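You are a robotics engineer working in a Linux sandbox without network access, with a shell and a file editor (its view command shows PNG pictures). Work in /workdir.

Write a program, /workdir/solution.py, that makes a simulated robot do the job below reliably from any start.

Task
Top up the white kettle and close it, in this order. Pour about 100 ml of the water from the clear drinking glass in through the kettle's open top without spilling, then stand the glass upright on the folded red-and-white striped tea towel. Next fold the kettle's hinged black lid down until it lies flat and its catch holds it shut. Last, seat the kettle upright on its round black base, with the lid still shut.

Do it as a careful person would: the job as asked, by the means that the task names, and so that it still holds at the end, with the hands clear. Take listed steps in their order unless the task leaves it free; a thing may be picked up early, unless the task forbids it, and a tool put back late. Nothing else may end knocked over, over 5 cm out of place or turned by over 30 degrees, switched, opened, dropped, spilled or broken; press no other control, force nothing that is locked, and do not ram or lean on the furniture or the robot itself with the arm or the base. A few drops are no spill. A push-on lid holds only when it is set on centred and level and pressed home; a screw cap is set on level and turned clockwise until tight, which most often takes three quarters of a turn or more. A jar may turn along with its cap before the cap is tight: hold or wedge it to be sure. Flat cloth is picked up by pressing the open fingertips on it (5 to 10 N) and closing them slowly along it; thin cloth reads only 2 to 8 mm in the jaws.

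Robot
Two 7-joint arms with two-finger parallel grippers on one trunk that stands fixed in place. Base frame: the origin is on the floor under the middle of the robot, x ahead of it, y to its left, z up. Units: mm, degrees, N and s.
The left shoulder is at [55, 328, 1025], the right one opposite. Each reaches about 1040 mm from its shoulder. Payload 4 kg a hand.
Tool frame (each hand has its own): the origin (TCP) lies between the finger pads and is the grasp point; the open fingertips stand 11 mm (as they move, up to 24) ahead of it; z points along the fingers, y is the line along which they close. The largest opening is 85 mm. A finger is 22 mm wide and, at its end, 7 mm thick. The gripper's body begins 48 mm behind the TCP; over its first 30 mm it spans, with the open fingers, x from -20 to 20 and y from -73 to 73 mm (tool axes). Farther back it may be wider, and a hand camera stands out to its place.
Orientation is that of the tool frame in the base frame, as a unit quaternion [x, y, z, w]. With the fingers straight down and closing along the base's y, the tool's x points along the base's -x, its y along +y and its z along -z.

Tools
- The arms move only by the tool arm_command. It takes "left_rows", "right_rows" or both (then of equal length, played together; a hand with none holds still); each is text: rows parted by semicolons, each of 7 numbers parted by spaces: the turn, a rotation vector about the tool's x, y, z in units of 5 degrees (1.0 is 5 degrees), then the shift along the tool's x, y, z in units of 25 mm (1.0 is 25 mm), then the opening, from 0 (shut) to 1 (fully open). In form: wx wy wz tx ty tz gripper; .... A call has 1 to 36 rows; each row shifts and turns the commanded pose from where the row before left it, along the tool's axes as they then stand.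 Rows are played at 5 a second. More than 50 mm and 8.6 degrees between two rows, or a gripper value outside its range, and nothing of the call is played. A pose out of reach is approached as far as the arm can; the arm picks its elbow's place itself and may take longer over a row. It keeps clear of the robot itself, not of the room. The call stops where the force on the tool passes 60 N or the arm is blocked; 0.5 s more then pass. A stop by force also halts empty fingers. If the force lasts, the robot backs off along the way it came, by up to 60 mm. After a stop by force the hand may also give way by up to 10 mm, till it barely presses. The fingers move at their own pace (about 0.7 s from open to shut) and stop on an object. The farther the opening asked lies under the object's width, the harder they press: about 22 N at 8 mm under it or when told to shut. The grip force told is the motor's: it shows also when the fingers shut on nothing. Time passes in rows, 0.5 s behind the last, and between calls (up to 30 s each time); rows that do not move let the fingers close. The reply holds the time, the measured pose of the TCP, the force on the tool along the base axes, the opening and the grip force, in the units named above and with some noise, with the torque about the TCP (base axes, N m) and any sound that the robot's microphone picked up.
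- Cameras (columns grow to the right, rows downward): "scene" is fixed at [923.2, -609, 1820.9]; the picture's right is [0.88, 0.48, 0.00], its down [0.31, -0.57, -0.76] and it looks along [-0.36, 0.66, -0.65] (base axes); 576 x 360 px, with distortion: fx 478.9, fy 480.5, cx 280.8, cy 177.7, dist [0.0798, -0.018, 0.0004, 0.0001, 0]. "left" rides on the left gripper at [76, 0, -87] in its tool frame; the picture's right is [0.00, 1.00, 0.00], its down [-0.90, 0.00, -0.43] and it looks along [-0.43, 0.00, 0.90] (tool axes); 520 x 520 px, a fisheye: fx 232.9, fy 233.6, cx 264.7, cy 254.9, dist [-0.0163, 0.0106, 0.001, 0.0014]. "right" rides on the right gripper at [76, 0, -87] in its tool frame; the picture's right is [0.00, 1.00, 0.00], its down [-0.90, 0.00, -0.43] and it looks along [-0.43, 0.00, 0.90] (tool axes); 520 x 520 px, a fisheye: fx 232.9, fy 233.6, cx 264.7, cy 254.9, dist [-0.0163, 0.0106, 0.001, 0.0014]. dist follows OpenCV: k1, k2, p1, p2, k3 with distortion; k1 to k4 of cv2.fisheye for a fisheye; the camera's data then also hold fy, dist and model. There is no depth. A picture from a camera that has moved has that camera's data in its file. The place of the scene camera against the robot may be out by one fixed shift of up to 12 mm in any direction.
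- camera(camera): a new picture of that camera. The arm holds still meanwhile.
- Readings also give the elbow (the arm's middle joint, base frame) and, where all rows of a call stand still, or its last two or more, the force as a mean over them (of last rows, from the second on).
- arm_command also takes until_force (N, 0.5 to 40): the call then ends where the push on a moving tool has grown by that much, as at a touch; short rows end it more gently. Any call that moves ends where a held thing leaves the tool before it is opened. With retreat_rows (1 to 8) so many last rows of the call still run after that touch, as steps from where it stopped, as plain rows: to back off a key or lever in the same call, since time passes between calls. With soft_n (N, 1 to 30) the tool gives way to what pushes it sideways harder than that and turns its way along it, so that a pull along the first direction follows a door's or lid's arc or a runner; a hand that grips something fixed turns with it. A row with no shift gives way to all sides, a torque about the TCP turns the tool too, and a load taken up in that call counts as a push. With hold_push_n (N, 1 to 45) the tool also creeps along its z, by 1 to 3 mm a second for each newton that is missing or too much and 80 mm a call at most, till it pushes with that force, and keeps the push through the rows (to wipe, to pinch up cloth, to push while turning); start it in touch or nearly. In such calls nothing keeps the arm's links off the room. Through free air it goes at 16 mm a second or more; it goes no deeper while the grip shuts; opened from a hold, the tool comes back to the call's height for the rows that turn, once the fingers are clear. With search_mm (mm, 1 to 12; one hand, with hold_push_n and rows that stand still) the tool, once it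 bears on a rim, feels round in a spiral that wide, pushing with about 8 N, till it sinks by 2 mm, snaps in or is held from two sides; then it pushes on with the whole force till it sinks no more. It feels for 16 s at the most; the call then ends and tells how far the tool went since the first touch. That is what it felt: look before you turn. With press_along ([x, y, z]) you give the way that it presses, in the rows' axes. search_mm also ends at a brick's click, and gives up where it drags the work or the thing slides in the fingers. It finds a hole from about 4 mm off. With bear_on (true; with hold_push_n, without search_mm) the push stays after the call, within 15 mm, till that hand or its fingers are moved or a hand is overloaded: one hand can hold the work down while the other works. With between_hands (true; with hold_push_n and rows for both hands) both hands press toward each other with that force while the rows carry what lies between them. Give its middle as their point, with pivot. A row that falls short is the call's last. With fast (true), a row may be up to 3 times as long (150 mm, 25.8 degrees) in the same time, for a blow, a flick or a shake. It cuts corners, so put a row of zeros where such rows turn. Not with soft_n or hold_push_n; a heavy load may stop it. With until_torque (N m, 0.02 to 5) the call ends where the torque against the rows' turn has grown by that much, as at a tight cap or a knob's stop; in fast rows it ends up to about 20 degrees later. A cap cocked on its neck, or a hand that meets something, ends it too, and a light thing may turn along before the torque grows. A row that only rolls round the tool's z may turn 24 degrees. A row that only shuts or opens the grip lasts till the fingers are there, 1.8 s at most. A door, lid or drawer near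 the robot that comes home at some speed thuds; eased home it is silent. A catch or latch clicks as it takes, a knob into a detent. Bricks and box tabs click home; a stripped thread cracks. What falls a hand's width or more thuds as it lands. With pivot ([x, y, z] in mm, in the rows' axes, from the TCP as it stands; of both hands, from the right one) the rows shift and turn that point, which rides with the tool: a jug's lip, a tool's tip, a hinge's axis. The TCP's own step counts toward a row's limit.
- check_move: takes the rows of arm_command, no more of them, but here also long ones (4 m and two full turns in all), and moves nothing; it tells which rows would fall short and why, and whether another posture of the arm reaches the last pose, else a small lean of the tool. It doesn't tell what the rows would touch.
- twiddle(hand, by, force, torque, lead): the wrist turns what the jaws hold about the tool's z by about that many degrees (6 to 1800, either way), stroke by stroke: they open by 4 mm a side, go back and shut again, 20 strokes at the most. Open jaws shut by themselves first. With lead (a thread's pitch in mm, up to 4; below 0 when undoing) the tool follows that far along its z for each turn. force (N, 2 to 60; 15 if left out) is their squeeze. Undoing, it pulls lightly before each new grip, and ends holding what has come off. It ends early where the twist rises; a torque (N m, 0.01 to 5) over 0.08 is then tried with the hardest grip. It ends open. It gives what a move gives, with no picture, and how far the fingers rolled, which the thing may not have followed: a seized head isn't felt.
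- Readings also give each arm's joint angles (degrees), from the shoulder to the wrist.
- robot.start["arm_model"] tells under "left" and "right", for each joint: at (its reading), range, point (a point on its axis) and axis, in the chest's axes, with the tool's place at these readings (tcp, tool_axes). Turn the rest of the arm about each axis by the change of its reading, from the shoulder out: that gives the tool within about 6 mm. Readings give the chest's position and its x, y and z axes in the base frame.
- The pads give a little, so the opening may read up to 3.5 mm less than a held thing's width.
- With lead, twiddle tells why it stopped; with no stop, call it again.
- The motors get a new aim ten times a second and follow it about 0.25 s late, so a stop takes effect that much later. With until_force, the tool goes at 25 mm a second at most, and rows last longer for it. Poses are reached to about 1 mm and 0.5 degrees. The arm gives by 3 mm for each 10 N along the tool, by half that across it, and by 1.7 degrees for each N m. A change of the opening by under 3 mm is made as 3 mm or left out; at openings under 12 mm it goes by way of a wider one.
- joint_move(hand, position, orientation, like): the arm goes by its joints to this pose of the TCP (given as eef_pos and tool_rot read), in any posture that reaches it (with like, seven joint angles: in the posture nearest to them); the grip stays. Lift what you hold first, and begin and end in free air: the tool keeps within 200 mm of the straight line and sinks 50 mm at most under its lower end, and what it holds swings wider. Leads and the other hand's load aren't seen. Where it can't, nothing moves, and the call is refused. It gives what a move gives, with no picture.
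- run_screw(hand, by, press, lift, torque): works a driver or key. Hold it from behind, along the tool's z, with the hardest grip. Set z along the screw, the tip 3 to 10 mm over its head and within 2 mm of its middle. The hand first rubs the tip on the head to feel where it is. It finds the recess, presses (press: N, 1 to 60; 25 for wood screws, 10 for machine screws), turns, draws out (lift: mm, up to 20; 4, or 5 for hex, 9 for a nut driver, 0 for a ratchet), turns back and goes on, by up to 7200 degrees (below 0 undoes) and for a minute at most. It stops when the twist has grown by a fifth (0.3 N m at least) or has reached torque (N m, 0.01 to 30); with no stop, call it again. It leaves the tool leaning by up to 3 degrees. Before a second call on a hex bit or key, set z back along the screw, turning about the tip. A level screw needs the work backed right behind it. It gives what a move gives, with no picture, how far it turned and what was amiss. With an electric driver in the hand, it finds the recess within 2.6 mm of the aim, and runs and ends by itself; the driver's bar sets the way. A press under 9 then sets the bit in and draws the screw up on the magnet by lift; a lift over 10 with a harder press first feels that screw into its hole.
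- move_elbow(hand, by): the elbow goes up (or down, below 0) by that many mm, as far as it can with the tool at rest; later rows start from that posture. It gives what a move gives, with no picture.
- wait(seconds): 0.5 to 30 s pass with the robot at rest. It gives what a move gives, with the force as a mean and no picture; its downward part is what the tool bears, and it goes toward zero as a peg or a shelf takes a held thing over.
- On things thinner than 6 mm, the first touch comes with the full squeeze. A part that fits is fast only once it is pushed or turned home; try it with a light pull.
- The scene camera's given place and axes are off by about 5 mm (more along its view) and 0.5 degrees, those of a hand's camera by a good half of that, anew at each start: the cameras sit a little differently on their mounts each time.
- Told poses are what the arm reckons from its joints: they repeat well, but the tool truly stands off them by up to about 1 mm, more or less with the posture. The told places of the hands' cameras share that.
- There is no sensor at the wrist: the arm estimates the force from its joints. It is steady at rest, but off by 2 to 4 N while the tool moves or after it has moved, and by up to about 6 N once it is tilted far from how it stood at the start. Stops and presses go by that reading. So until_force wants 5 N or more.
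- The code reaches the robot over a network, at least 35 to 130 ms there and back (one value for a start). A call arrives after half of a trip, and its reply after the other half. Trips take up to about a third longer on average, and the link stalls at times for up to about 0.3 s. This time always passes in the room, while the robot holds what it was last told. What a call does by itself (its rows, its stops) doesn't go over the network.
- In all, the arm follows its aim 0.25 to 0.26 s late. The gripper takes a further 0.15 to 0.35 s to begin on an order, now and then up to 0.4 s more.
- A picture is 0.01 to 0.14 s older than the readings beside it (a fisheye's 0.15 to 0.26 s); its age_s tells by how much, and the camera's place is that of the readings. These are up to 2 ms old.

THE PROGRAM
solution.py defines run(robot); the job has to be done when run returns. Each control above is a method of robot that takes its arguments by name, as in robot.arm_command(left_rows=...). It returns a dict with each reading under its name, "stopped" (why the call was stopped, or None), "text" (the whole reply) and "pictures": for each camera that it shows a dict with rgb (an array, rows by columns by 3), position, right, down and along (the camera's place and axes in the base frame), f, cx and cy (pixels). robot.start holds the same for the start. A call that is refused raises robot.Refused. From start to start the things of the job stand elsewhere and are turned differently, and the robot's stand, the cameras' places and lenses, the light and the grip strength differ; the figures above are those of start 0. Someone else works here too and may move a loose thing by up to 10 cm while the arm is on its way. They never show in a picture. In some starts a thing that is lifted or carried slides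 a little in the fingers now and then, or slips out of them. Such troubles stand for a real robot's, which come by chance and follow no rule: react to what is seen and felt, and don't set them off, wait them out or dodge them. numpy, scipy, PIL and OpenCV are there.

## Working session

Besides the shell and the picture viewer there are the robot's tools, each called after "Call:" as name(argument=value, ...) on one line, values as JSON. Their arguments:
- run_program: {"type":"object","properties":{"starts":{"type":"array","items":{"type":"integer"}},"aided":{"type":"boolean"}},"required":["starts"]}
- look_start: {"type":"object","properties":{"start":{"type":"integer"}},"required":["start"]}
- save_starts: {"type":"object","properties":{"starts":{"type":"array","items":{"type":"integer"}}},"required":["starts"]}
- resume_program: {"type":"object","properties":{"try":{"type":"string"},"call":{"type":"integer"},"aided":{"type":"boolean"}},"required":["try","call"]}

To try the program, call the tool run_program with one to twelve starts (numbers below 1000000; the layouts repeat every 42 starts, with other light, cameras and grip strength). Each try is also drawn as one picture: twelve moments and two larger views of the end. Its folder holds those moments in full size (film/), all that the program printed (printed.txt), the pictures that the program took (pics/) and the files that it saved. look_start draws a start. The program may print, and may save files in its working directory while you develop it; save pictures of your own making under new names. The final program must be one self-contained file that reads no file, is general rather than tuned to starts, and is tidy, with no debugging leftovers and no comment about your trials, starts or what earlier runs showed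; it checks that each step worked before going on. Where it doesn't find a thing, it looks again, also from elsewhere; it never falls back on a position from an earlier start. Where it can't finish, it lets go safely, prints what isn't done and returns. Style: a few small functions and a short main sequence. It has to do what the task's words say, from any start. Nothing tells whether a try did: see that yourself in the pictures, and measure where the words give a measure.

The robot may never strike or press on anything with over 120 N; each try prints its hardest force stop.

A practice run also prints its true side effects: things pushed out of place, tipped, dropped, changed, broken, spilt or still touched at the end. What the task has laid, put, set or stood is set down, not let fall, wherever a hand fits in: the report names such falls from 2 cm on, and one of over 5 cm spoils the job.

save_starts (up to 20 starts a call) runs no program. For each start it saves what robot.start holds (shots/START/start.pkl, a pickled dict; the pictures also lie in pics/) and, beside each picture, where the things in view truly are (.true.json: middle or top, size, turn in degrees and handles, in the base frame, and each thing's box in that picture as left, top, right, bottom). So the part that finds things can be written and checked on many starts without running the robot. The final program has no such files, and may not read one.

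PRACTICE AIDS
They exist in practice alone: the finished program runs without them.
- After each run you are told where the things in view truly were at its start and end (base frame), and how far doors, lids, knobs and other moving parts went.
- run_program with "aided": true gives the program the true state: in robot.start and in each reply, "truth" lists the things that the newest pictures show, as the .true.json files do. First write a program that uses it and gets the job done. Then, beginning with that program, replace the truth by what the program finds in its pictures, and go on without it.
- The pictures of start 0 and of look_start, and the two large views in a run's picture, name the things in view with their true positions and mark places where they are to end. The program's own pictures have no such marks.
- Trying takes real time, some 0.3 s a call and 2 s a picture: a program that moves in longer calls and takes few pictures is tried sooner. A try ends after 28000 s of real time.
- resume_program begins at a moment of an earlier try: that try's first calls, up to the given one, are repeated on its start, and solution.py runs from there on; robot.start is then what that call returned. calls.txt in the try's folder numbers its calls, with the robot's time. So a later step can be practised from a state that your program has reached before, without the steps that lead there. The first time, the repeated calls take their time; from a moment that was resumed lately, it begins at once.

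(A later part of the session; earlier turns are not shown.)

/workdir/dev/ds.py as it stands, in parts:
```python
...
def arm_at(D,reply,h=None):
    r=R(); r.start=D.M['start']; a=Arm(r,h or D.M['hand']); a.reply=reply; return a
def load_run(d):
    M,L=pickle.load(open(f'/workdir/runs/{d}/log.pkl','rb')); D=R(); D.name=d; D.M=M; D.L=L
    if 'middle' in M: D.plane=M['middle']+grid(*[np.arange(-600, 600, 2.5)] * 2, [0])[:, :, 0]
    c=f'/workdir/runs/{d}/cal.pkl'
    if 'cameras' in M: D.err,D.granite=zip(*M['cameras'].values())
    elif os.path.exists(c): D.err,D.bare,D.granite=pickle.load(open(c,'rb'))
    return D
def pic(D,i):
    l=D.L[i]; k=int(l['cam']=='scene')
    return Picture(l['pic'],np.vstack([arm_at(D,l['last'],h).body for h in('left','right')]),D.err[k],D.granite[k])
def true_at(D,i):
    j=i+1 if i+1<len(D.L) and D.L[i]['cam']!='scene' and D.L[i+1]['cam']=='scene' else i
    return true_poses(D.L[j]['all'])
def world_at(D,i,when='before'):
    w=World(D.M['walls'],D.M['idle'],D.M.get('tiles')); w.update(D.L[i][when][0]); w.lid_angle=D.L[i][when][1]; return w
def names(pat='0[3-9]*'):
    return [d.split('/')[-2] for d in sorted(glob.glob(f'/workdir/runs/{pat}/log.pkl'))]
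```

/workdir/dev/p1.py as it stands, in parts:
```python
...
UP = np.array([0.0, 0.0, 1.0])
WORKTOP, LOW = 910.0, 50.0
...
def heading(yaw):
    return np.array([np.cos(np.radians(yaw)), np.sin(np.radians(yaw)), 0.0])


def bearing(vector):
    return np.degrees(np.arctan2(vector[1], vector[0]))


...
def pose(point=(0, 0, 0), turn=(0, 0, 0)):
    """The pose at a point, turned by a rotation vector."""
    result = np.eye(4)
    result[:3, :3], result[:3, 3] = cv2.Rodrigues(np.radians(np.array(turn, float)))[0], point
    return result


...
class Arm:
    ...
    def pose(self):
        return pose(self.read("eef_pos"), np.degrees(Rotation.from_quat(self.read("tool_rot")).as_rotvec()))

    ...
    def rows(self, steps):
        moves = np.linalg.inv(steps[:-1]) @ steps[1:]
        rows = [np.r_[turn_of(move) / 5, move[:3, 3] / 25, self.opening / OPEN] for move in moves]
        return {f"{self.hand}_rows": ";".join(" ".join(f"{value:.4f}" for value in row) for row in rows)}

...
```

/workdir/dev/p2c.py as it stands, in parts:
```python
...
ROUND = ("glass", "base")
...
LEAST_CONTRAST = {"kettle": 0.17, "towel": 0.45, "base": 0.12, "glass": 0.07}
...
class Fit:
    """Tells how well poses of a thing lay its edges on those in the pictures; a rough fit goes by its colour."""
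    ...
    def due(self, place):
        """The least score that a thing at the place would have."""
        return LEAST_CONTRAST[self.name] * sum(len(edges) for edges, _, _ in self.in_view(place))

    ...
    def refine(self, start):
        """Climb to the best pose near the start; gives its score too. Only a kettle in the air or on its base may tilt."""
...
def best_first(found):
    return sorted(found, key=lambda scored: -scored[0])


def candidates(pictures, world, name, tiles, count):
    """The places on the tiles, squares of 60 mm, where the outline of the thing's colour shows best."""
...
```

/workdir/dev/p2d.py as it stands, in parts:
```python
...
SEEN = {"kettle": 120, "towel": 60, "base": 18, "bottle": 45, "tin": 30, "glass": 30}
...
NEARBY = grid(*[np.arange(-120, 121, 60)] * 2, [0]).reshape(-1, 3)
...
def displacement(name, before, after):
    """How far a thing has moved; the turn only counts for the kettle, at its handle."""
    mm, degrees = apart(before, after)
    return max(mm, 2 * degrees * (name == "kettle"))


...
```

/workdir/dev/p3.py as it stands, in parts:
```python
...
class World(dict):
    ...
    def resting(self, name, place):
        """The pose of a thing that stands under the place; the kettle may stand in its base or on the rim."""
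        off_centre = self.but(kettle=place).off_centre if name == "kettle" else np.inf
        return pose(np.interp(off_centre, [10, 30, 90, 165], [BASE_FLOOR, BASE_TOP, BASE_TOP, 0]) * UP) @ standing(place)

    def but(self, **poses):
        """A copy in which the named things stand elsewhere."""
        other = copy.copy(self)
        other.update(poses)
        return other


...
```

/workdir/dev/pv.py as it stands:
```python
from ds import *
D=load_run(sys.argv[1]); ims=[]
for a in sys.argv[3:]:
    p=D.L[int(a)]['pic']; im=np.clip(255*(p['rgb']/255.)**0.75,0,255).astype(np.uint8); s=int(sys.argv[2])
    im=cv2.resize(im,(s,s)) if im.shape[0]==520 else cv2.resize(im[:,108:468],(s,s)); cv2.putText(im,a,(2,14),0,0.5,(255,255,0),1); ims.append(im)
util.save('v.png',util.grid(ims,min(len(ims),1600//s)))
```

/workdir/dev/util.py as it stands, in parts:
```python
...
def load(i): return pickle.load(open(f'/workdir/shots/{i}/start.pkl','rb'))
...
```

```bash
cd /workdir/dev; cat p4.py
```

```text
# ---------------------------------------------------------------- the steps

PORTION = 100.0


def overlook(arm, middle):
    """Raise the arm over the worktop; gives three pictures from its hand and one of the scene."""
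    raised, views, pictures = arm.pose, overview(arm, middle), []
    raised[:3, 3] = arm.shoulder + 300 * heading(bearing(raised[:3, 3] - arm.shoulder)) + 255 * UP
    arm.go([raised])
    arm.unwind(arm.postures(views[0][None], 0, np.zeros(7))[0])
    for view in views:
        arm.go([view])
        pictures.append(arm.look())
    return [hand for hand, _ in pictures] + [pictures[-1][1]]


def calibrate(arm, pictures, plane):
    """Learn from the granite how the cameras sit and show colours; gives the corrected pictures and the bare granite."""
    errors = camera_errors(pictures, plane)
    kinds = [0, 0, 0, 1]
    pictures = [Picture(picture.data, picture.body, errors[kind]) for picture, kind in zip(pictures, kinds)]
    bare = bare_worktop(pictures[:3], plane)
    spots = plane[bare][None, ::7]
    colours = [picture.sample(cv2.blur(picture.colour, (7, 7)), spots)[picture.sees(spots, NO_SPHERES)] for picture in pictures]
    learnt = [(errors[0], np.median(np.vstack(colours[:3]), 0)), (errors[1], np.median(colours[3], 0))]
    arm.cameras = dict(zip(arm.cameras, learnt))
    return [Picture(picture.data, picture.body, *learnt[kind]) for picture, kind in zip(pictures, kinds)], bare


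def find_all(arm, world, pictures, middle):
    """Find the things; while some are hidden, look behind the kettle and around the worktop."""
    for turn in (0, 60, -60, 180):
        if discover(pictures, world):
            return
        kettle = world.get("kettle", pose(middle))[:3, 3]
        spot = kettle + 160 * heading(bearing(kettle - pictures[0].eye) + turn) + 40 * UP
        if turn and set(SEEN) - set(world) <= set(BYSTANDERS):
            return
        print(' again', end='')
        if go_to(arm, world, view_plans(world, spot)) is not None:
            pictures.append(arm.look()[0])
    raise Unfinished("not all things can be found")


def survey(robot):
    """Choose the arm that is nearer to the work, and find the walls and the things."""
    middle = worktop_middle(Picture(robot.start["pictures"]["scene"]))
    arm, idle = sorted((Arm(robot, hand) for hand in ("left", "right")),
                       key=lambda arm: np.linalg.norm(arm.shoulder - middle))
    arm.other = idle
    plane = middle + grid(*[np.arange(-600, 600, 2.5)] * 2, [0])[:, :, 0]
    pictures, bare = calibrate(arm, overlook(arm, middle), plane)
    normals, distances = find_walls(plane, bare, arm.shoulder)
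    tiles = plane[::24, ::24].reshape(-1, 3)
    tiles = tiles[(cKDTree(plane[bare][::5]).query(tiles)[0] < 240) & np.all(tiles @ normals.T < distances + 10, 1)]
    idle_limbs = line([*idle.chain(idle.joints)[1][1:], idle.pose[:3, 3]], 25)
    own_body = np.vstack([idle_limbs[:, None] + 5.5 * STAR, MAST[:, None] + 4 * STAR]).reshape(-1, 3)
    world = World((normals, distances), own_body, tiles)
    find_all(arm, world, pictures, middle)
    footprints = np.vstack([placed(world[name], SHAPES[name]) for name in world if name not in BYSTANDERS])
    world.walls = normals, np.maximum(distances, np.max(footprints @ normals.T, 0) + 2)
    world.found = dict(world)
    return arm, world


def travel(arm, world, plan, lean):
    """Go to the plan's start; if need be, the empty hand first unwinds its wrist high over the worktop."""
    room, start = Room(arm, world, (), arm.load, arm.width), (arm.pose, arm.lean)
    legs = room.route(start, arm.joints, plan, lean)
    if not legs and not arm.load:
        yaw = bearing(world["kettle"][:3, 3] + world["towel"][:3, 3] - 2 * arm.shoulder)
        rests = {bend: arm.senses * [yaw, 8, 0, 90, 0, bend, 0] for bend in (-20, 20)}
        for rest in rests.values():
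            legs = legs or room.route((arm.chain(rest)[0], 0), rest, plan, lean)
            if legs:
                break
        rising = legs and room.route(start, arm.joints, [arm.chain(rests[np.copysign(20, arm.joints[5])])[0]], 0)
        if not rising:
            print(' cannot', end='')
            return False
        print(' unwind', end='')
        for leg in rising:
            arm.take(*leg)
        arm.unwind(rests[np.copysign(20, arm.joints[5])])
        arm.take([arm.chain(rest)[0]], [rest])
    for leg in legs or ():
        arm.take(*leg)
    print(' cannot' if legs is None else '', end='')
    return legs is not None


def go_to(arm, world, plans, touched=(), to_hold=None):
    """Go to the start of the best plan that can be reached; gives its key, or None."""
    room = Room(arm, world, touched, arm.load or to_hold, arm.width)
    for key, lean in itertools.islice(ranked(room, plans, arm.pose), 12):
        with contextlib.suppress(arm.robot.Refused):
            if travel(arm, world, plans[key], lean):
                return key
    return None


def look_for(arm, world, name):
    """Search for a thing from several places around the one where it was last seen."""
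    for spot in world[name][:3, 3] + ring(120, 40, 4):
        if go_to(arm, world, view_plans(world, spot, arm.load)) is not None:
            if observe(arm, world, name):
                return
            score, place = search(arm.look(), world, name, world.tiles)
            if score > 1.2 * SEEN[name]:
                world[name] = place
                return
    raise Unfinished(f"the {name} cannot be found")


def approach(arm, world, name, planner, touching=True, to_hold=None):
    """Go to the start of the best plan and look at the thing from there; plan anew if something has moved.

    The open lid falls at a touch, so the kettle is first looked at from farther off.
    """
    if name == "kettle" and world.lid_angle and go_to(arm, world, from_afar(planner()), (name,) * touching) is not None:
        observe(arm, world, name)
    for attempt in range(5):
        key, before = go_to(arm, world, planner(), (name,) * touching, to_hold), world.but()
        if key is None:
            raise NoWay(f"there is no clear way to the {name}")
        if not observe(arm, world, name) and not attempt and not arm.hooks:
            look_for(arm, world, name)
        elif all(displacement(other, before[other], world[other]) < 15 for other in before if other != arm.holding):
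            plans = planner()
            if key in plans:
                return key, plans[key]
    raise Unfinished(f"the {name} does not stay in its place")


def inspect(arm, world, name):
    approach(arm, world, name, lambda: view_plans(world, world[name][:3, 3] + 20 * UP), touching=False)


def arrange_kettle(arm, world, score):
    """Slide and turn the kettle, stroke by stroke, if that makes room for the steps to come."""
    for _ in range(8):
        stroke = next_stroke(arm, world, score)
        if stroke is None:
            return
        print(' arrange', np.round([apart(stroke, np.eye(4))[0], turn_of(stroke)[2]]), end='')
        arm.grip(PINCH_OPENING)
        try:
            _, plan = approach(arm, world, "kettle", lambda: pinch_plans(world, world["kettle"] @ stroke))
        except NoWay:
            return
        arm.follow(plan[:2], 15, until_force=15)
        if apart(arm.pose, plan[1])[0] < 5 and 3 < arm.grip(0) < 28:
            arm.guide(plan[1:-1])
            world["kettle"] = world["kettle"] @ stroke
            plan.reverse()
        arm.grip(PINCH_OPENING)
        arm.go(plan[:1], 15)
        observe(arm, world, "kettle")


def set_down(arm, expected):
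    """Lower the tool until it bears at the expected height, or again and again above it."""
    for _ in range(3):
        arm.follow([pose(-8 * UP) @ expected], 3, until_force=8)
        if arm.pose[2, 3] < expected[2, 3] + 3:
            return
    print(' down %.1f' % (arm.pose[2, 3] - expected[2, 3]), end='')


def take_glass(arm, world):
    """Lift the glass; if it slides in the fingers as it comes up, set it down and take it anew."""
    unhindered = {pitch: glass_score(arm, world.but(kettle=pose(-1000 * UP)), pitch) for pitch in GLASS_GRIPS}
    pitch = max(GLASS_GRIPS, key=lambda pitch: unhindered[pitch] - pitch / 3)
    arrange_kettle(arm, world, lambda world: min(pour_score(arm, world, pitch),
                                                 ENOUGH + glass_score(arm, world, pitch) - unhindered[pitch]))
    arm.grip(OPEN)
    inspect(arm, world, "glass")
    for attempt in range(4):
        _, plan = approach(arm, world, "glass", lambda: take_plans(world, glass_grip(pitch)))
        arm.go(plan[:2], 12)
        arm.load, arm.first_grip, world.fill = ("glass", glass_grip(pitch)), glass_grip(pitch), 0
        arm.taken_from = arm.pose @ arm.first_grip
        arm.grip(0)
        if arm.holds():
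            arm.follow(plan[2:], 6)
        if arm.holds():
            observe(arm, world)
            if apart(arm.load[1], arm.first_grip)[0] < 12 or attempt > 1:
                return
            print(' regrasp', end='')
            set_down(arm, arm.taken_from @ np.linalg.inv(arm.load[1]))
        world["glass"], arm.load = arm.taken_from, None
        arm.grip(OPEN)
        arm.go(plan[:1], 15)
    raise Unfinished("the glass cannot be held")


def pour(arm, world):
    """Gauge the water, tilt the glass as far as keeps all but the portion, gauge again and top up if need be."""
    if not arm.load:
        take_glass(arm, world)
    (yaw, side), plan = approach(arm, world, "kettle", lambda: pour_plans(world, arm.load[1]), False)
    if arm.heard_click or not world.lid_angle:
        raise Unfinished("the kettle's lid is not open")

    def tilt(end, step):
        start = np.degrees(np.arccos(min(arm.load_pose[2, 2], 1)))
        tilts = np.linspace(start, end, 2 + int(abs(end - start) / step))[1:]
        arm.glide([pouring(world, arm.load[1], yaw, side, angle) for angle in tilts], 20)

    def gauge(*tilts):
        for angle in tilts:
            tilt(angle, 6)
            track_load(arm, world, arm.look())
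        return VOLUMES[world.fill.argmax()]

    try:
        left = gauge(0, 15, 30)
        aim = world.to_keep = world.to_keep or max(left - PORTION, 15)
        for _ in range(3):
            if left < world.to_keep + 10:
                break
            tilt(tilt_to_keep(aim), 2)
            arm.call("wait", seconds=2)
            world.fill = -np.abs(VOLUMES - world.to_keep)
            left = gauge(30, 10, 20, 30)
            aim -= left - world.to_keep
    finally:
        tilt(0, 6)
    arm.go(plan[:1], 20)
    poured = PORTION + world.to_keep - left
    if poured < 0.75 * PORTION:
        raise Unfinished(f"only {poured:.0f} ml were poured")
    print(f"About {poured:.0f} ml were poured.")


def stand_glass(arm, world):
    if not arm.load:
        take_glass(arm, world)
    _, plan = approach(arm, world, "towel", lambda: stand_plans(world, arm.load[1]))
    arm.go(plan[:2], 15)
    set_down(arm, plan[2])
    world["glass"], arm.load = pose(TOWEL_TOP * UP) @ standing(arm.load_pose), None
    arm.grip(OPEN)
    arm.go(plan[3:], 12)
    if not observe(arm, world, "glass"):
        inspect(arm, world, "glass")
    if apart(world["glass"], world["towel"])[0] > 55:
        raise Unfinished("the glass does not stand on the towel")
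    world.done_with = "glass", "towel"


def seat_scores(arm, world):
    return {side: seat_score(arm, world, kettle_grip(side))[0] for side in (1, -1)}


def draw_base(arm, world):
    """Draw the base a little nearer, if the arm is too weak to hold the kettle over it."""
    if max(seat_scores(arm, world).values()) < 0 and apart(world["base"], world.found["base"])[0] < 10:
        pull = 35 * heading(bearing(arm.shoulder - world["base"][:3, 3]))
        print(' draw', end='')
        arm.grip(0)
        with contextlib.suppress(NoWay):
            arm.go(approach(arm, world, "base", lambda: draw_plans(world, pull))[1], 5)
            world["base"] = pose(pull) @ world["base"]
            observe(arm, world, "base")


def best_side(arm, world):
    """Make the kettle ready for shutting and lifting, and tell from which side to hook its handle."""
    draw_base(arm, world)
    seats = seat_scores(arm, world)

    def carry_score(world, side):
        return ENOUGH if world.seated else min(hook_score(arm, world, side), ENOUGH + seats[side] - max(seats.values()))

    print(' seats', np.round(list(seats.values())), end='')
    arrange_kettle(arm, world, lambda world: min(lid_score(arm, world), max(carry_score(world, side) for side in seats)))
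    return max(seats, key=lambda side: carry_score(world, side))


def shut_lid(arm, world):
    """Push the lid down until its catch clicks and it is seen to stay flat."""
    best_side(arm, world)
    arm.grip(0)
    for _ in range(3):
        _, plan = approach(arm, world, "kettle", lambda: lid_plans(world))
        arm.follow(plan[:-2], 12)
        set_down(arm, plan[-2])
        arm.go(plan[-1:])
        world.lid_angle = 0 if arm.heard_click else world.lid_angle
        observe(arm, world, "kettle")
        if arm.heard_click and not world.lid_angle:
            return
    if world.lid_angle:
        raise Unfinished("the lid does not stay shut")


def hook_kettle(arm, world, side):
    """Hook the handle and lift the kettle. Tells whether it hangs as it should; if not, it is down again."""
    arm.grip(OPEN)
    inspect(arm, world, "kettle")
    grip = kettle_grip(side)
    _, plan = approach(arm, world, "kettle", lambda: {side: hook_plan(world, side)}, to_hold=("kettle", grip))
    arm.go(plan[:2], 12)
    arm.tare, arm.taken_from = arm.tare + arm.weight, world["kettle"]
    arm.go(plan[2:3], 5)
    arm.grip(HOOK_OPENING)
    arm.load = "kettle", grip @ pose((-5, 9 * side, 4), (side, 3, 2 * side))
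    arm.follow([pose(22 * UP) @ plan[2]], 4)
    print(' lift %.0f' % arm.weight, end='')
    if arm.weight > 8:
        arm.go(plan[3:], 6)
        observe(arm, world)
        if apart(arm.load[1], grip)[1] < 18:
            return True
    arm.go(plan[2:3], 4)
    return False


def lower_kettle(arm, world):
    """Bring the kettle down into the base; go up and down again while its cord draws the base aside."""
    if arm.aloft:
        short = seat_score(arm, world, arm.load[1])[1]
        print(' short', short, end='')
        arm.go(approach(arm, world, "base", lambda: seat_plans(arm, world, arm.load[1], short))[1][:2], 6)
    yaw = bearing(arm.pose[:3, 2])
    for attempt in range(4):
        if attempt:
            arm.follow([pose(14 * UP) @ arm.pose], 3)
        observe(arm, world, "base")
        if world.off_centre > 12:
            arm.follow([pose(14 * UP) @ seating(world, arm.load[1], yaw)], 3)
            observe(arm, world, "base")
        arm.follow([pose(rise * UP) @ seating(world, arm.load[1], yaw) for rise in (14, -1)], 2)
        observe(arm, world, "base")
        print(' off', (world["kettle"] - world["base"])[:3, 3], 'F%.0f' % arm.weight, end='')
        if world.off_centre < 6:
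            return


def unhook(arm, world):
    """Let the kettle stand where it is, and draw the hand out of its handle."""
    side = min((1, -1), key=lambda side: apart(kettle_grip(side), arm.load[1])[1])
    world["kettle"], arm.load = world.resting("kettle", arm.load_pose), None
    arm.follow([pose(-5 * UP) @ arm.pose], 3)
    arm.opening = OPEN
    away, low = hook_plan(world, side)[:2]
    arm.go([low, low, away], 6)
    observe(arm, world, "kettle")


def carry_kettle(arm, world):
    side = best_side(arm, world)
    if not world.seated:
        if hook_kettle(arm, world, side):
            lower_kettle(arm, world)
        unhook(arm, world)


def seat_kettle(arm, world):
    """Carry the kettle to its base, until it is seen to sit there with its lid shut."""
    for tries_left in (3, 2, 1, 0):
        arm.grip(OPEN)
        if world.over_base:
            inspect(arm, world, "kettle")
            observe(arm, world, "base")
            print(' final', (world["kettle"] - world["base"])[:2, 3], end='')
        else:
            inspect(arm, world, "base")
        if world.lid_angle:
            shut_lid(arm, world)
        if world.seated:
            return
        if tries_left:
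            carry_kettle(arm, world)
    raise Unfinished("the kettle does not sit on its base")


def let_go(arm, world):
    """Set a load down, where it came from if it is up in the air; then open the hand, back off and look."""
    if arm.load and arm.holds() and arm.aloft:
        down = arm.taken_from @ np.linalg.inv(arm.load[1])
        with contextlib.suppress(Unfinished):
            go_to(arm, world, {"back": [pose(60 * UP) @ down, down]}, ("base",))
    if arm.load and arm.holds():
        down = standing(arm.load_pose) @ np.linalg.inv(arm.load[1])
        arm.follow([pose(10 * UP) @ down], 5, until_force=20)
        set_down(arm, down)
        if arm.hooks:
            return unhook(arm, world)
    if arm.load:
        world[arm.holding], arm.load = world.resting(arm.holding, arm.load_pose), None
    arm.grip(max(arm.opening, PINCH_OPENING) if arm.width < 50 else OPEN)
    back = arm.pose @ pose(-70 * UP)
    arm.follow([back, pose(30 * UP) @ back], 10)
    observe(arm, world)


def attempt(step, arm, world):
    """Do a step, with further goes after trouble. Tells whether it is done."""
    for _ in range(3):
        try:
            step(arm, world)
            return True
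        except (Unfinished, arm.robot.Refused) as trouble:
            print(f"Trouble: {trouble}.")
            with contextlib.suppress(Unfinished, arm.robot.Refused):
                let_go(arm, world)
    return False


STEPS = {pour: "pouring the water", stand_glass: "standing the glass on the towel",
         shut_lid: "shutting the lid", seat_kettle: "seating the kettle on its base"}


def run(robot):
    to_do = list(STEPS)
    try:
        arm, world = survey(robot)
        while to_do and attempt(to_do[0], arm, world):
            del to_do[0]
    except (Unfinished, robot.Refused) as trouble:
        print(f"Trouble: {trouble}.")
    print("Not done: " + ", ".join(STEPS[step] for step in to_do) + "." if to_do else "All done.")
```

```bash
cd /workdir/dev; ls /workdir/runs | awk -F_ '{print $1}' | uniq -c | tail -22; cat a14.py; cat mv4.py | head -50; du -sh /workdir/runs; df -h /workdir | tail -1
```

```text
      4 032
      6 033
      1 034
      1 035
      1 036
      1 037
      6 038
     12 039
      1 040
      1 041
     10 042
     10 043
      9 044
     12 045
      1 046
      1 047
      1 048
      1 049
      1 050
      1 051
      1 052
     12 053
from ds import *
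def show(d,i,nm,j=None):
    D=load_run(d); ps=[pic(D,i),pic(D,i+1)]; wb=world_at(D,j or i); wa=world_at(D,i,'after'); wb.lid_angle=world_at(D,i).lid_angle
    if D.L[i]['load']: wb[D.L[i]['load'][0]]=wa[D.L[i]['load'][0]]
    f=Fit(ps,wb,nm); out=[]
    for P in (wb[nm],wa[nm]):
        s,Q=f.refine(P); out.append('%.0f/%.0f=%.2f'%(s,f.due(Q),s/max(f.due(Q),1)))
    print(d,i,nm,out)
for a in (('053_start6310',40,'kettle'),('053_start6310',48,'kettle'),('053_start6322',46,'kettle'),('053_start6322',50,'kettle',46),('053_start6322',52,'kettle',46),('053_start6322',56,'kettle',46),('053_start6302',42,'towel'),('053_start6302',44,'glass'),('053_start6302',46,'glass'),('053_start6302',48,'glass',46),('053_start6322',8,'glass'),('053_start6322',10,'glass'),('053_start6322',16,'glass'),('053_start6317',16,'kettle'),('053_start6338',58,'kettle'),('053_start6338',62,'kettle')): show(*a)
D=load_run('053_start6302')
for n,k,r in D.M['trace']:
    if n in(166,167): print([ (a,b) for a,b in r.items() if 'reach' in a])
from ds import *
mv=[];n=0
for d in names('0[1-3]*'):
    try: D=load_run(d)
    except Exception: continue
    st=D.M.get('start',{}).get('truth')
    if not st: continue
    n+=1; first={t['name']:np.array((t.get('centre') or t.get('top'))[:2]) for t in st}; done=set()
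    for i,l in enumerate(D.L):
        for t in l['truth'] or []:
            c=np.array((t.get('centre') or t.get('top'))[:2]); f=first.setdefault(t['name'],c)
            if t['name'] in('kettle','drinking glass','kettle base') and t['name'] not in done and np.linalg.norm(c-f)>8:
                done.add(t['name']); wh=' '.join(l['where'])
                if not(t['name']=='kettle' and ('arrange' in wh or 'seat' in wh or 'lift' in wh) or t['name']=='drinking glass' and (l.get('load') or 'pour' in wh) or t['name']=='kettle base' and 'seat' in wh): mv.append((d,t['name'][:14],i,wh,int(np.linalg.norm(c-f))))
print(n,mv)
9.0G	/workdir/runs
/dev/vda        252G   11G   71G  14% /
```

```bash
cd /workdir/dev; cat > h1.py <<'EOF'
# offline tracking dataset: known place, search, simulated move
from ds import *
import sys
def full(ps,w,nm,fit):
    s0,p0=fit.refine(w[nm]); d0=fit.due(p0)
    guesses=[pose(sh)@p0 for sh in 0.7*NEARBY] if nm in ROUND else [p0]
    tiles=[w.resting(nm,pose(sh)@p0)[:3,3] for sh in NEARBY]
    found=best_first(map(fit.settle,[*guesses,*(pl for _,pl in candidates(ps,w,nm,tiles,3))]))
    out=[]
    for s,p in found:
        if all(displacement(nm,p,q[2])>12 for q in out) and len(out)<4: out.append((s,fit.due(p),p))
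    return (s0,d0,p0),out
def go(d):
    D=load_run(d); rng=np.random.default_rng(int(d.split('start')[1])); rows=[]
    aided=bool(D.L[-1]['all'])
    for i,l in enumerate(D.L):
        if l['cam']=='scene' or 'before' not in l: continue
        wb=world_at(D,i); wa=world_at(D,i,'after'); T=true_at(D,i) if aided else None
        hold=l['load'] and l['load'][0]
        if hold: wb[hold]=wa[hold]
        ps=[pic(D,i),pic(D,i+1)]
        for nm in LEAST_CONTRAST:
            if nm==hold: continue
            if nm in('glass','towel') and wb['glass'][2,3]>WORKTOP+5 and hold!='glass' and l['name']!=nm: continue
            if nm!=l['name'] and rng.random()>0.4: continue
            fit=Fit(ps,wb,nm); k,f=full(ps,wb,nm,fit)
            truth=T.get(nm) if T else None
            row=dict(run=d,i=i,nm=nm,target=l['name']==nm,where=l['where'],hold=hold,before=wb[nm],truth=truth,known=k,found=f,off=wb.off_centre,lid=wb.lid_angle)
            ref=wb[nm] if truth is None else truth
            if not(nm in('kettle','base') and wb.over_base) and ref[2,3]<WORKTOP+5:
                mv=pose(rng.uniform(20,100)*heading(rng.uniform(0,360)))@wb[nm]@pose(turn=rng.uniform(-20,20)*UP)
                w2=wb.but(**{nm:mv}); fit2=Fit(ps,w2,nm); row['moved']=(mv,*full(ps,w2,nm,fit2))
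            rows.append(row)
    pickle.dump(rows,open(f'/workdir/dev/trk/{d}.pkl','wb')); return rows
os.makedirs('trk',exist_ok=True)
if __name__=='__main__':
    ds=[d for d in names('0[45]*') if d[:3] in('042','043','044','045','053')][::-1]
    for d in ds[int(sys.argv[1])::2]:
        if not os.path.exists(f'trk/{d}.pkl'):
            t=time.time(); r=go(d); print(d,len(r),round(time.time()-t),flush=True)
EOF
export OMP_NUM_THREADS=1 OPENBLAS_NUM_THREADS=1
nohup python h1.py 0 > h1_0.txt 2>&1 &
nohup python h1.py 1 > h1_1.txt 2>&1 &
sleep 240; cat h1_0.txt h1_1.txt
```

```text
053_start6341 37 123
053_start6336 32 79
053_start6338 48 149
```

```bash
cd /workdir/dev; cat /workdir/runs/053_start6302/printed.txt | cut -c1-900; python - <<'EOF'
from ds import *
D=load_run('053_start6302')
for n,k,r in D.M['trace']:
    if 158<=n<=170: print(n,k,np.array(r['left_eef_pos']),np.array(r['left_joint angles']),r['stopped'])
a=arm_at(D,D.M['start']); print(a.shoulder)
print({k:v[:3,3] for k,v in D.M['world'].items()})
EOF
python pv.py 053_start6302 420 42 43 46 47
```

```text
l w2 arrange [ 0. 38.] arrange [ 0. 45.] unwindAbout 100 ml were poured.
 UNSEEN42 to REFUSED it found no way there; nothing moved [  49.4   24.5   35.7  133.  -152.8  -90.7   25.6] REFUSED it found no way there; nothing moved [  66.4   26.6   45.4  133.8 -161.7  -92.6   27.1]Trouble: the arm stopped: out of reach.
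 MOVED46 gl 126 UNSEEN50 glTrouble: there is no clear way to the glass.
Trouble: there is no clear way to the glass.
Not done: standing the glass on the towel, shutting the lid, seating the kettle on its base.
 cpu52
158 joint_move [ 272.1  516.9 1132.1] [  34.     2.4    5.5  135.2 -120.1  -95.4   37.7] None
159 joint_move [ 237.8  552.7 1087.6] [  11.3   15.6    0.7  130.  -125.1  -93.7   29. ] None
160 joint_move [ 209.7  582.7 1051.7] [  -2.8   25.5    1.8  123.8 -128.7  -92.7   25.1] None
161 wait [ 209.9  582.4 1051.9] [  -2.7   25.4    1.8  123.9 -128.6  -92.8   25.1] None
164 joint_move [ 183.5  539.3 1052. ] [  12.6   23.2   11.7  128.8 -135.8  -91.1   23.9] None
165 joint_move [ 157.   497.3 1051.8] [  30.1   22.3   23.3  132.6 -143.6  -90.1   23.7] None
166 arm_command [ 130.7  455.2 1051.8] [  76.3   49.9   87.8  135.9 -159.4  -73.    64.1] None
167 arm_command [ 130.9  455.3 1051.8] [  76.2   49.8   87.7  135.8 -159.4  -73.    64.1] None
168 joint_move [ 251.1  428.  1073.8] [  75.6   49.9   81.3  118.6 -159.   -80.3   67.7] None
169 joint_move [ 370.9  400.5 1096. ] [  71.1   51.1   75.7  102.  -156.9  -82.7   73. ] None
170 joint_move [ 442.5  384.5 1108.8] [  67.3   52.2   72.6   92.2 -155.5  -82.6   76.3] None
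[  54.8  332.  1024.7]
{'kettle': array([400.8, 560. , 910. ]), 'towel': array([157.4, 646.5, 910. ]), 'base': array([343.5, 810.3, 910. ]), 'bottle': array([794. , 627.3, 910. ]), 'tin': array([744. , 717.3, 910. ]), 'glass': array([718. , 530.3, 910. ])}
```

View /workdir/dev/v.png

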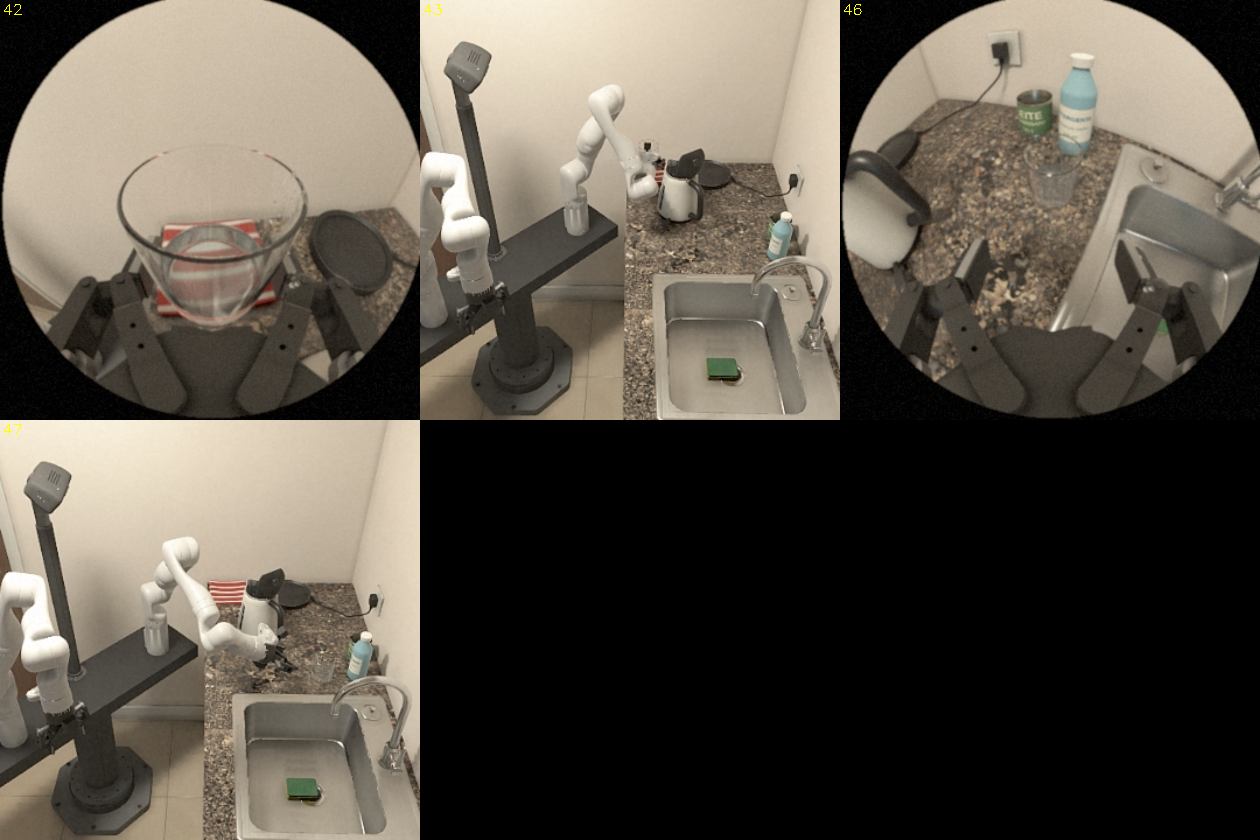

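```bash
cd /workdir; cat dev/h1_*.txt
```

```text
053_start6341 37 123
053_start6336 32 79
053_start6338 48 149
053_start6326 34 105
```

```bash
cd /workdir; ls runs/053_start6300 runs/053_start6300/film; ls runs/053_start6300/pics | head -8; cat runs/053_start6300/*.txt | tail -30 | cut -c1-400 | head -60
```

```text
runs/053_start6300:
calls.txt
film
film.png
log.pkl
pics
printed.txt
solution.py

runs/053_start6300/film:
00_0s.png
01_47s.png
02_86s.png
03_107s.png
04_154s.png
05_205s.png
06_270s.png
07_323s.png
08_363s.png
09_393s.png
10_416s.png
11_444s.png
000_left.json
000_left.png
000_right.json
000_right.png
000_scene.json
000_scene.png
010_left.json
010_left.png
300 409.8 s camera
301 414.9 s arm_command
302 416.1 s wait
303 416.2 s camera
304 416.2 s camera
305 419.7 s arm_command
306 422.1 s arm_command
307 422.9 s arm_command
308 425.9 s arm_command
309 427.1 s wait
310 427.1 s camera
311 427.2 s camera
312 428.8 s arm_command
313 430.3 s joint_move
314 431.8 s joint_move
315 433.3 s joint_move
316 434.9 s joint_move
317 436.5 s joint_move
318 437.9 s joint_move
319 439.2 s joint_move
320 440.5 s joint_move
321 441.7 s wait
322 441.8 s camera
323 441.8 s camera
324 443.9 s wait
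325 444.0 s camera
326 444.0 s camera
l w2 unwindAbout 103 ml were poured.
 seats [-2. 12.] arrange [ 0. 30.] unwind arrange [ 0. 30.] arrange [ 0. 30.] [217 click] seats [-2. 12.] lift 16 short 30 UNSEEN64 ba UNSEEN66 ba UNSEEN68 ba MOVED70 ba 26 off [-19.9  16.3  25.4] F0 UNSEEN74 ba UNSEEN76 ba off [ 0.9 -0.3 24.5] F-1 final [-1.5  4.1]All done.
 cpu54
```

View /workdir/start0/pics/000_scene.png

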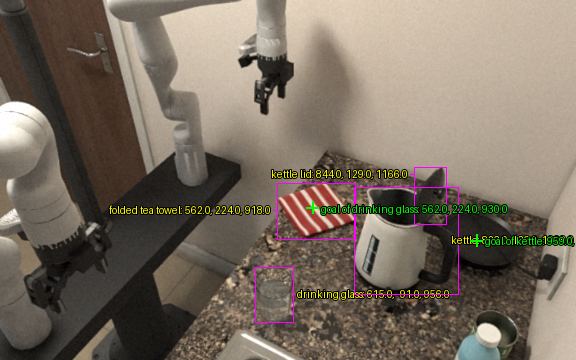

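```bash
cd /workdir; cat shots/0/pics/*scene*.true.json 2>/dev/null | python -c "
import sys,json
for t in json.load(sys.stdin): print(t)
" | cut -c1-400; cd dev; python pv.py 053_start6300 520 2 62 74 78 80 82
```

```text
time_s
things
```

View /workdir/dev/v.png

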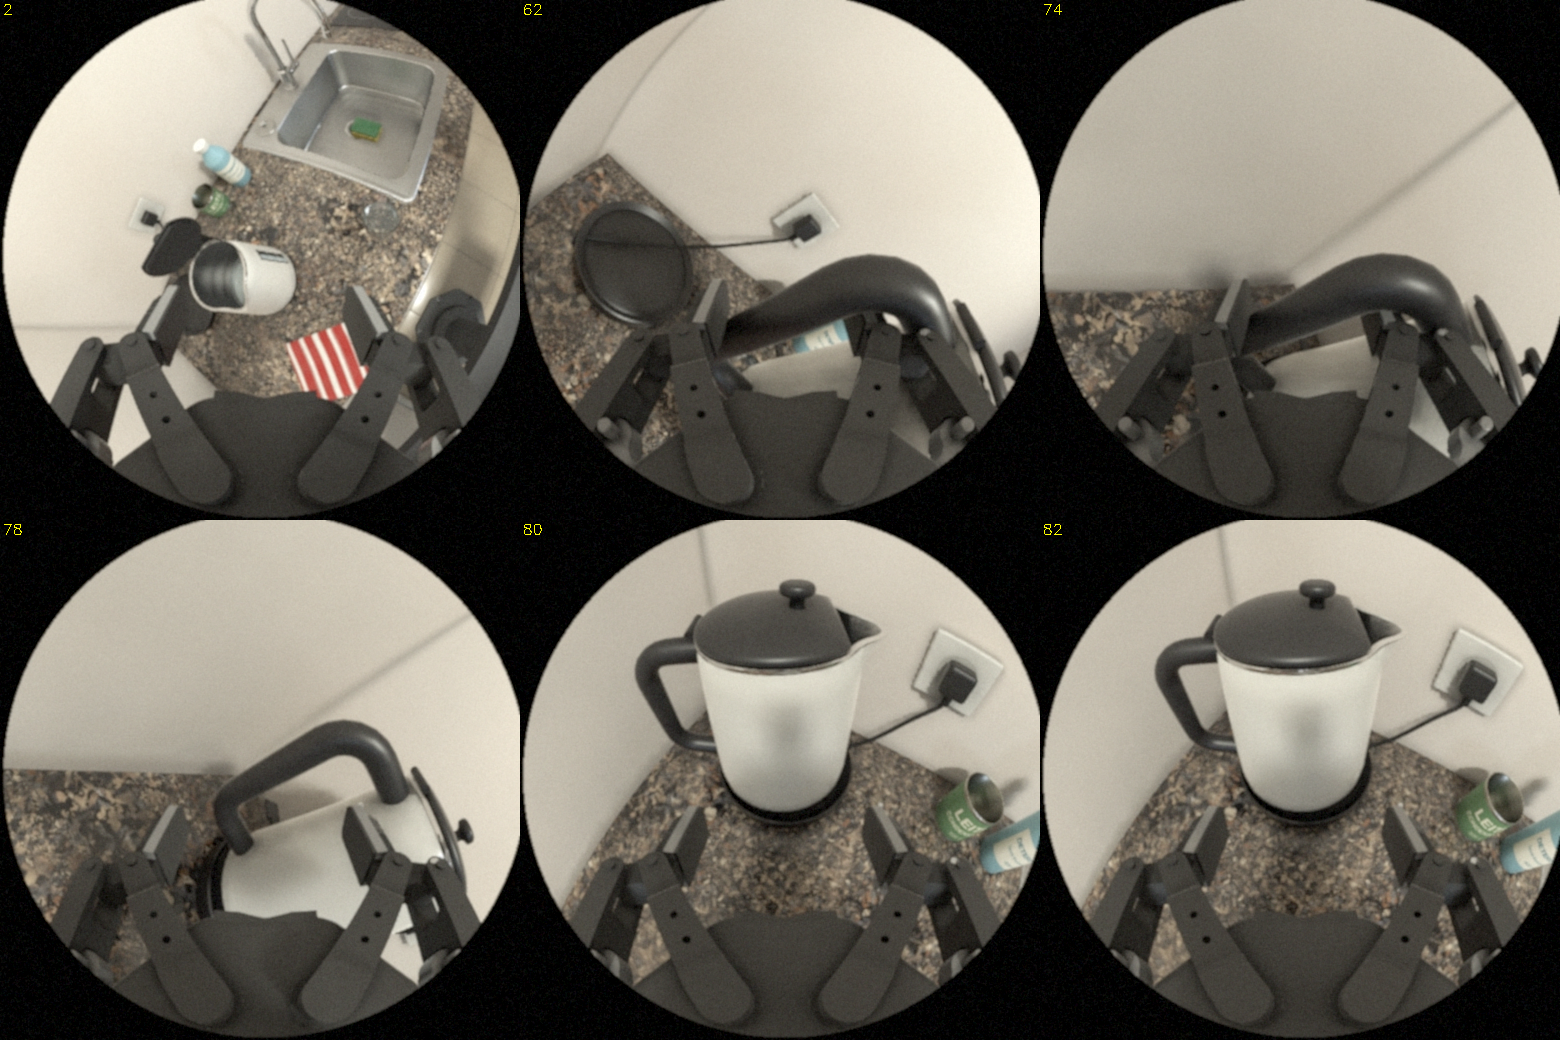

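```bash
cd /workdir; python -c "
import json,glob
for t in json.load(open(glob.glob('shots/0/pics/*scene*.true.json')[0]))['things']: print(t)
" | cut -c1-330; sleep 500; cat dev/h1_*.txt
```

```text
{'name': 'drinking glass', 'centre': [615.0, -91.0, 956.0], 'size': [79.0, 79.0, 92.0], 'yaw': 109.0, 'tilt': 0, 'foot_top_z': [910.0, 1002.0], 'box': [255, 267, 293, 322]}
{'name': 'kettle', 'centre': [823.0, 133.0, 1008.0], 'size': [219.0, 156.0, 196.0], 'yaw': -12.0, 'tilt': 0, 'foot_top_z': [910.0, 1106.0], 'handles': [[914.0, 114.0, 1023.0]], 'box': [354, 187, 458, 294]}
{'name': 'folded tea towel', 'centre': [562.0, 224.0, 918.0], 'size': [158.0, 164.0, 17.0], 'yaw': 54.0, 'tilt': 0, 'foot_top_z': [909.0, 927.0], 'box': [277, 183, 355, 239]}
{'name': 'kettle lid', 'centre': [844.0, 129.0, 1166.0], 'handles': [[865.0, 124.0, 1186.0]], 'moves': 'turns', 'axis': [0.2, 0.98, 0.0], 'pivot': [852.0, 127.0, 1109.0], 'now': 81.8, 'shut_open': [0.0, 82.0], 'box': [414, 167, 446, 224]}
{'name': 'kettle base', 'top': [959.0, 317.0, 927.0], 'size': [20.0, 20.0], 'yaw': -64.0}
053_start6341 37 123
053_start6336 32 79
053_start6322 76 210
053_start6311 30 82
053_start6308 46 123
053_start6302 47 118
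053_start6338 48 149
053_start6326 34 105
053_start6317 36 93
053_start6310 34 112
053_start6306 37 111
053_start6300 39 101
045_start5464 48 115
```

```bash
sleep 575; cat /workdir/dev/h1_*.txt | wc -l
```

```text
23
```

```bash
cd /workdir/dev; cat > h2.py <<'EOF'
from ds import *
R_=[r for f in sorted(glob.glob('trk/*.pkl')) for r in pickle.load(open(f,'rb'))]
def err(nm,a,b):
    e=np.hypot(*(a-b)[:2,3]); 
    return max(e,2*abs((bearing(a[:3,0])-bearing(b[:3,0])+180)%360-180)*(nm=='kettle'))
def ref(r): return r['before'] if r['truth'] is None else r['truth']
BAD={'053_start6302':44,'053_start6310':42,'053_start6322':48}
R_=[r for r in R_ if r['i']<BAD.get(r['run'],999)]
if __name__=='__main__':
  for nm in LEAST_CONTRAST:
    rs=[r for r in R_ if r['nm']==nm]; tol=25 if nm=='towel' else 15
    ok=[r for r in rs if err(nm,r['known'][2],ref(r))<tol]
    ratio=np.array([r['known'][0]/max(r['known'][1],1) for r in ok if r['known'][1]>SEEN[nm]/3])
    print(nm,len(rs),len(ok),'true ratio pct',np.round(np.percentile(ratio,[0,1,2,5,10,25,50,75]),2).tolist())
    print('  true score (target)',np.percentile([r['known'][0] for r in ok if r['target']],[0,1,2,5,10,25,50,75]))
    # false alternatives while the known place is right
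    fa=[]
    for r in ok:
        alt=[f for f in r['found'] if err(nm,f[2],ref(r))>30]
        if alt and alt[0][0]>max(SEEN[nm],alt[0][1]) and alt[0][0]>r['known'][0]: fa.append((r['run'][-4:],r['i'],'T'*r['target'],'%.0f/%.0f'%r['known'][:2],'%.0f/%.0f'%alt[0][:2],int(err(nm,alt[0][2],ref(r)))))
    print('  false',len(fa)); 
    for f in fa[:25]: print('    ',*f)
    print('  known wrong:')
    for r in rs:
        if r not in [] and err(nm,r['known'][2],ref(r))>=tol: print('    ',r['run'][-4:],r['i'],'T'*r['target'],r['where'][-2:],'%.0f/%.0f'%r['known'][:2],int(err(nm,r['known'][2],ref(r))),[('%.0f/%.0f'%f[:2],int(err(nm,f[2],ref(r)))) for f in r['found'][:2]])
EOF
python h2.py
```

```text
kettle 363 362 true ratio pct [1.2, 1.57, 1.79, 1.99, 2.26, 2.56, 2.85, 3.1]
  true score (target) [ 96.3 119.2 149.2 186.5 221.7 273.9 337.5 390. ]
  false 9
     6310 40 T 230/191 329/214 291
     6311 44 T 201/73 208/125 324
     6317 44 T 164/60 191/102 294
     6317 48 T 271/136 272/147 199
     6317 50 T 272/148 281/154 286
     6317 52 T 271/151 315/137 234
     6322 46 T 194/118 219/111 271
     6338 34 T 229/89 232/116 162
     6338 36 T 197/76 201/74 315
  known wrong:
     5226 42 T ['observe', 'observe'] -6/158 45 [('334/146', 3), ('69/150', 241)]
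towel 81 80 true ratio pct [1.13, 1.15, 1.19, 1.24, 1.34, 1.43, 1.58, 1.7]
  true score (target) [ 10.4  27.3  44.3  88.7  99.1 114.9 132.6 144. ]
  false 0
  known wrong:
     5137 28 T ['observe', 'observe'] 11/69 88 [('63/47', 3), ('21/74', 118)]
base 304 302 true ratio pct [-0.07, 1.05, 1.2, 1.81, 2.04, 2.48, 2.78, 3.1]
  true score (target) [-10.5  -7.2  -2.8   1.1   9.5  26.5  47.   74.8]
  false 0
  known wrong:
     5269 54 T ['observe', 'observe'] -13/17 62 [('60/19', 2), ('18/21', 29)]
     5419 84 T ['observe', 'observe'] -6/39 42 [('98/38', 4), ('39/39', 18)]
glass 92 89 true ratio pct [0.81, 0.86, 0.9, 0.98, 1.23, 1.81, 2.27, 2.8]
  true score (target) [ 27.5  30.3  33.6  37.2  47.8  70.1  87.  104.2]
  false 4
     6302 10  36/37 87/38 127
     6302 14  33/36 86/38 128
     6317 10 T 55/39 67/41 86
     6338 6 T 45/37 69/39 114
  known wrong:
     5043 8 T ['observe', 'observe'] -40/34 82 [('100/29', 0), ('15/31', 65)]
     5507 8 T ['observe', 'observe'] -23/41 72 [('38/41', 16), ('28/44', 10)]
     5507 10 T ['observe', 'observe'] 7/13 74 [('45/15', 0), ('22/24', 111)]
```

```bash
cd /workdir/dev; cat > h3.py <<'EOF'
from h2 import *
for nm in LEAST_CONTRAST:
    tol=25 if nm=='towel' else 15
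    rs=[r for r in R_ if r['nm']==nm and 'moved' in r and r['target'] and err(nm,r['known'][2],ref(r))<tol]
    lost=[r for r in rs if err(nm,r['moved'][1][2],r['known'][2])>tol]
    print(nm,len(rs),len(lost),'ratio at wrong place',np.round(np.percentile([r['moved'][1][0]/max(r['moved'][1][1],1) for r in lost],[50,75,90,95,98,100]),2).tolist())
    print('   s0/true',np.round(np.percentile([r['moved'][1][0]/max(r['known'][0],1) for r in lost],[50,75,90,95,98,100]),2).tolist())
    for r in lost:
        mv,k,f=r['moved']
        if err(nm,f[0][2],r['known'][2])>tol and f[0][0]>max(SEEN[nm],f[0][1]) or k[0]>0.9*k[1] and k[0]>SEEN[nm]/2:
            print('     ',r['run'][-4:],r['i'],'true %.0f/%.0f'%r['known'][:2],'old %.0f/%.0f'%k[:2],int(err(nm,k[2],r['known'][2])),[('%.0f/%.0f'%q[:2],int(np.hypot(*(q[2]-r['known'][2])[:2,3])),int(err(nm,q[2],r['known'][2]))) for q in f[:2]])
EOF
python h3.py; cat h1_*.txt | wc -l
```

```text
kettle 250 237 ratio at wrong place [-0.16, 0.05, 0.43, 0.6, 0.87, 1.69]
   s0/true [-0.05, 0.02, 0.13, 0.23, 0.32, 0.59]
      4240 42 true 522/175 old 196/151 42 [('520/175', 0, 0), ('65/170', 64, 64)]
      4240 44 true 372/133 old 165/134 31 [('372/134', 0, 0), ('115/97', 84, 84)]
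      5355 50 true 390/128 old 232/137 23 [('392/136', 0, 1), ('37/127', 74, 74)]
      5419 14 true 275/80 old -49/112 64 [('174/84', 0, 46), ('87/99', 24, 24)]
      5419 72 true 244/73 old 63/69 25 [('245/74', 0, 0), ('87/81', 47, 47)]
      6302 12 true 470/221 old -34/178 92 [('202/164', 22, 22), ('161/139', 89, 297)]
      6308 42 true 421/162 old -25/97 63 [('123/103', 108, 117), ('100/115', 40, 216)]
      6310 16 true 291/193 old -24/202 100 [('275/250', 16, 72), ('246/235', 108, 108)]
      6310 38 true 380/210 old -42/185 89 [('374/288', 19, 195), ('169/266', 105, 105)]
      6310 40 true 230/191 old -19/207 66 [('327/214', 74, 282), ('99/184', 59, 344)]
      6317 44 true 164/60 old -4/40 88 [('179/89', 0, 41), ('160/95', 1, 319)]
      6338 34 true 229/89 old 76/63 77 [('231/115', 0, 161), ('86/64', 77, 77)]
      6338 36 true 197/76 old -12/56 45 [('195/69', 0, 297), ('63/59', 74, 78)]
towel 23 17 ratio at wrong place [0.04, 0.14, 0.38, 0.4, 0.46, 0.5]
   s0/true [0.03, 0.24, 0.33, 0.38, 0.45, 0.51]
base 24 20 ratio at wrong place [-0.36, -0.04, 0.15, 0.18, 0.22, 0.25]
   s0/true [-0.1, -0.01, 0.05, 0.1, 0.13, 0.16]
glass 60 56 ratio at wrong place [-0.75, -0.39, -0.13, 0.05, 0.17, 0.25]
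   s0/true [-0.32, -0.16, -0.08, 0.02, 0.07, 0.1]
23
```

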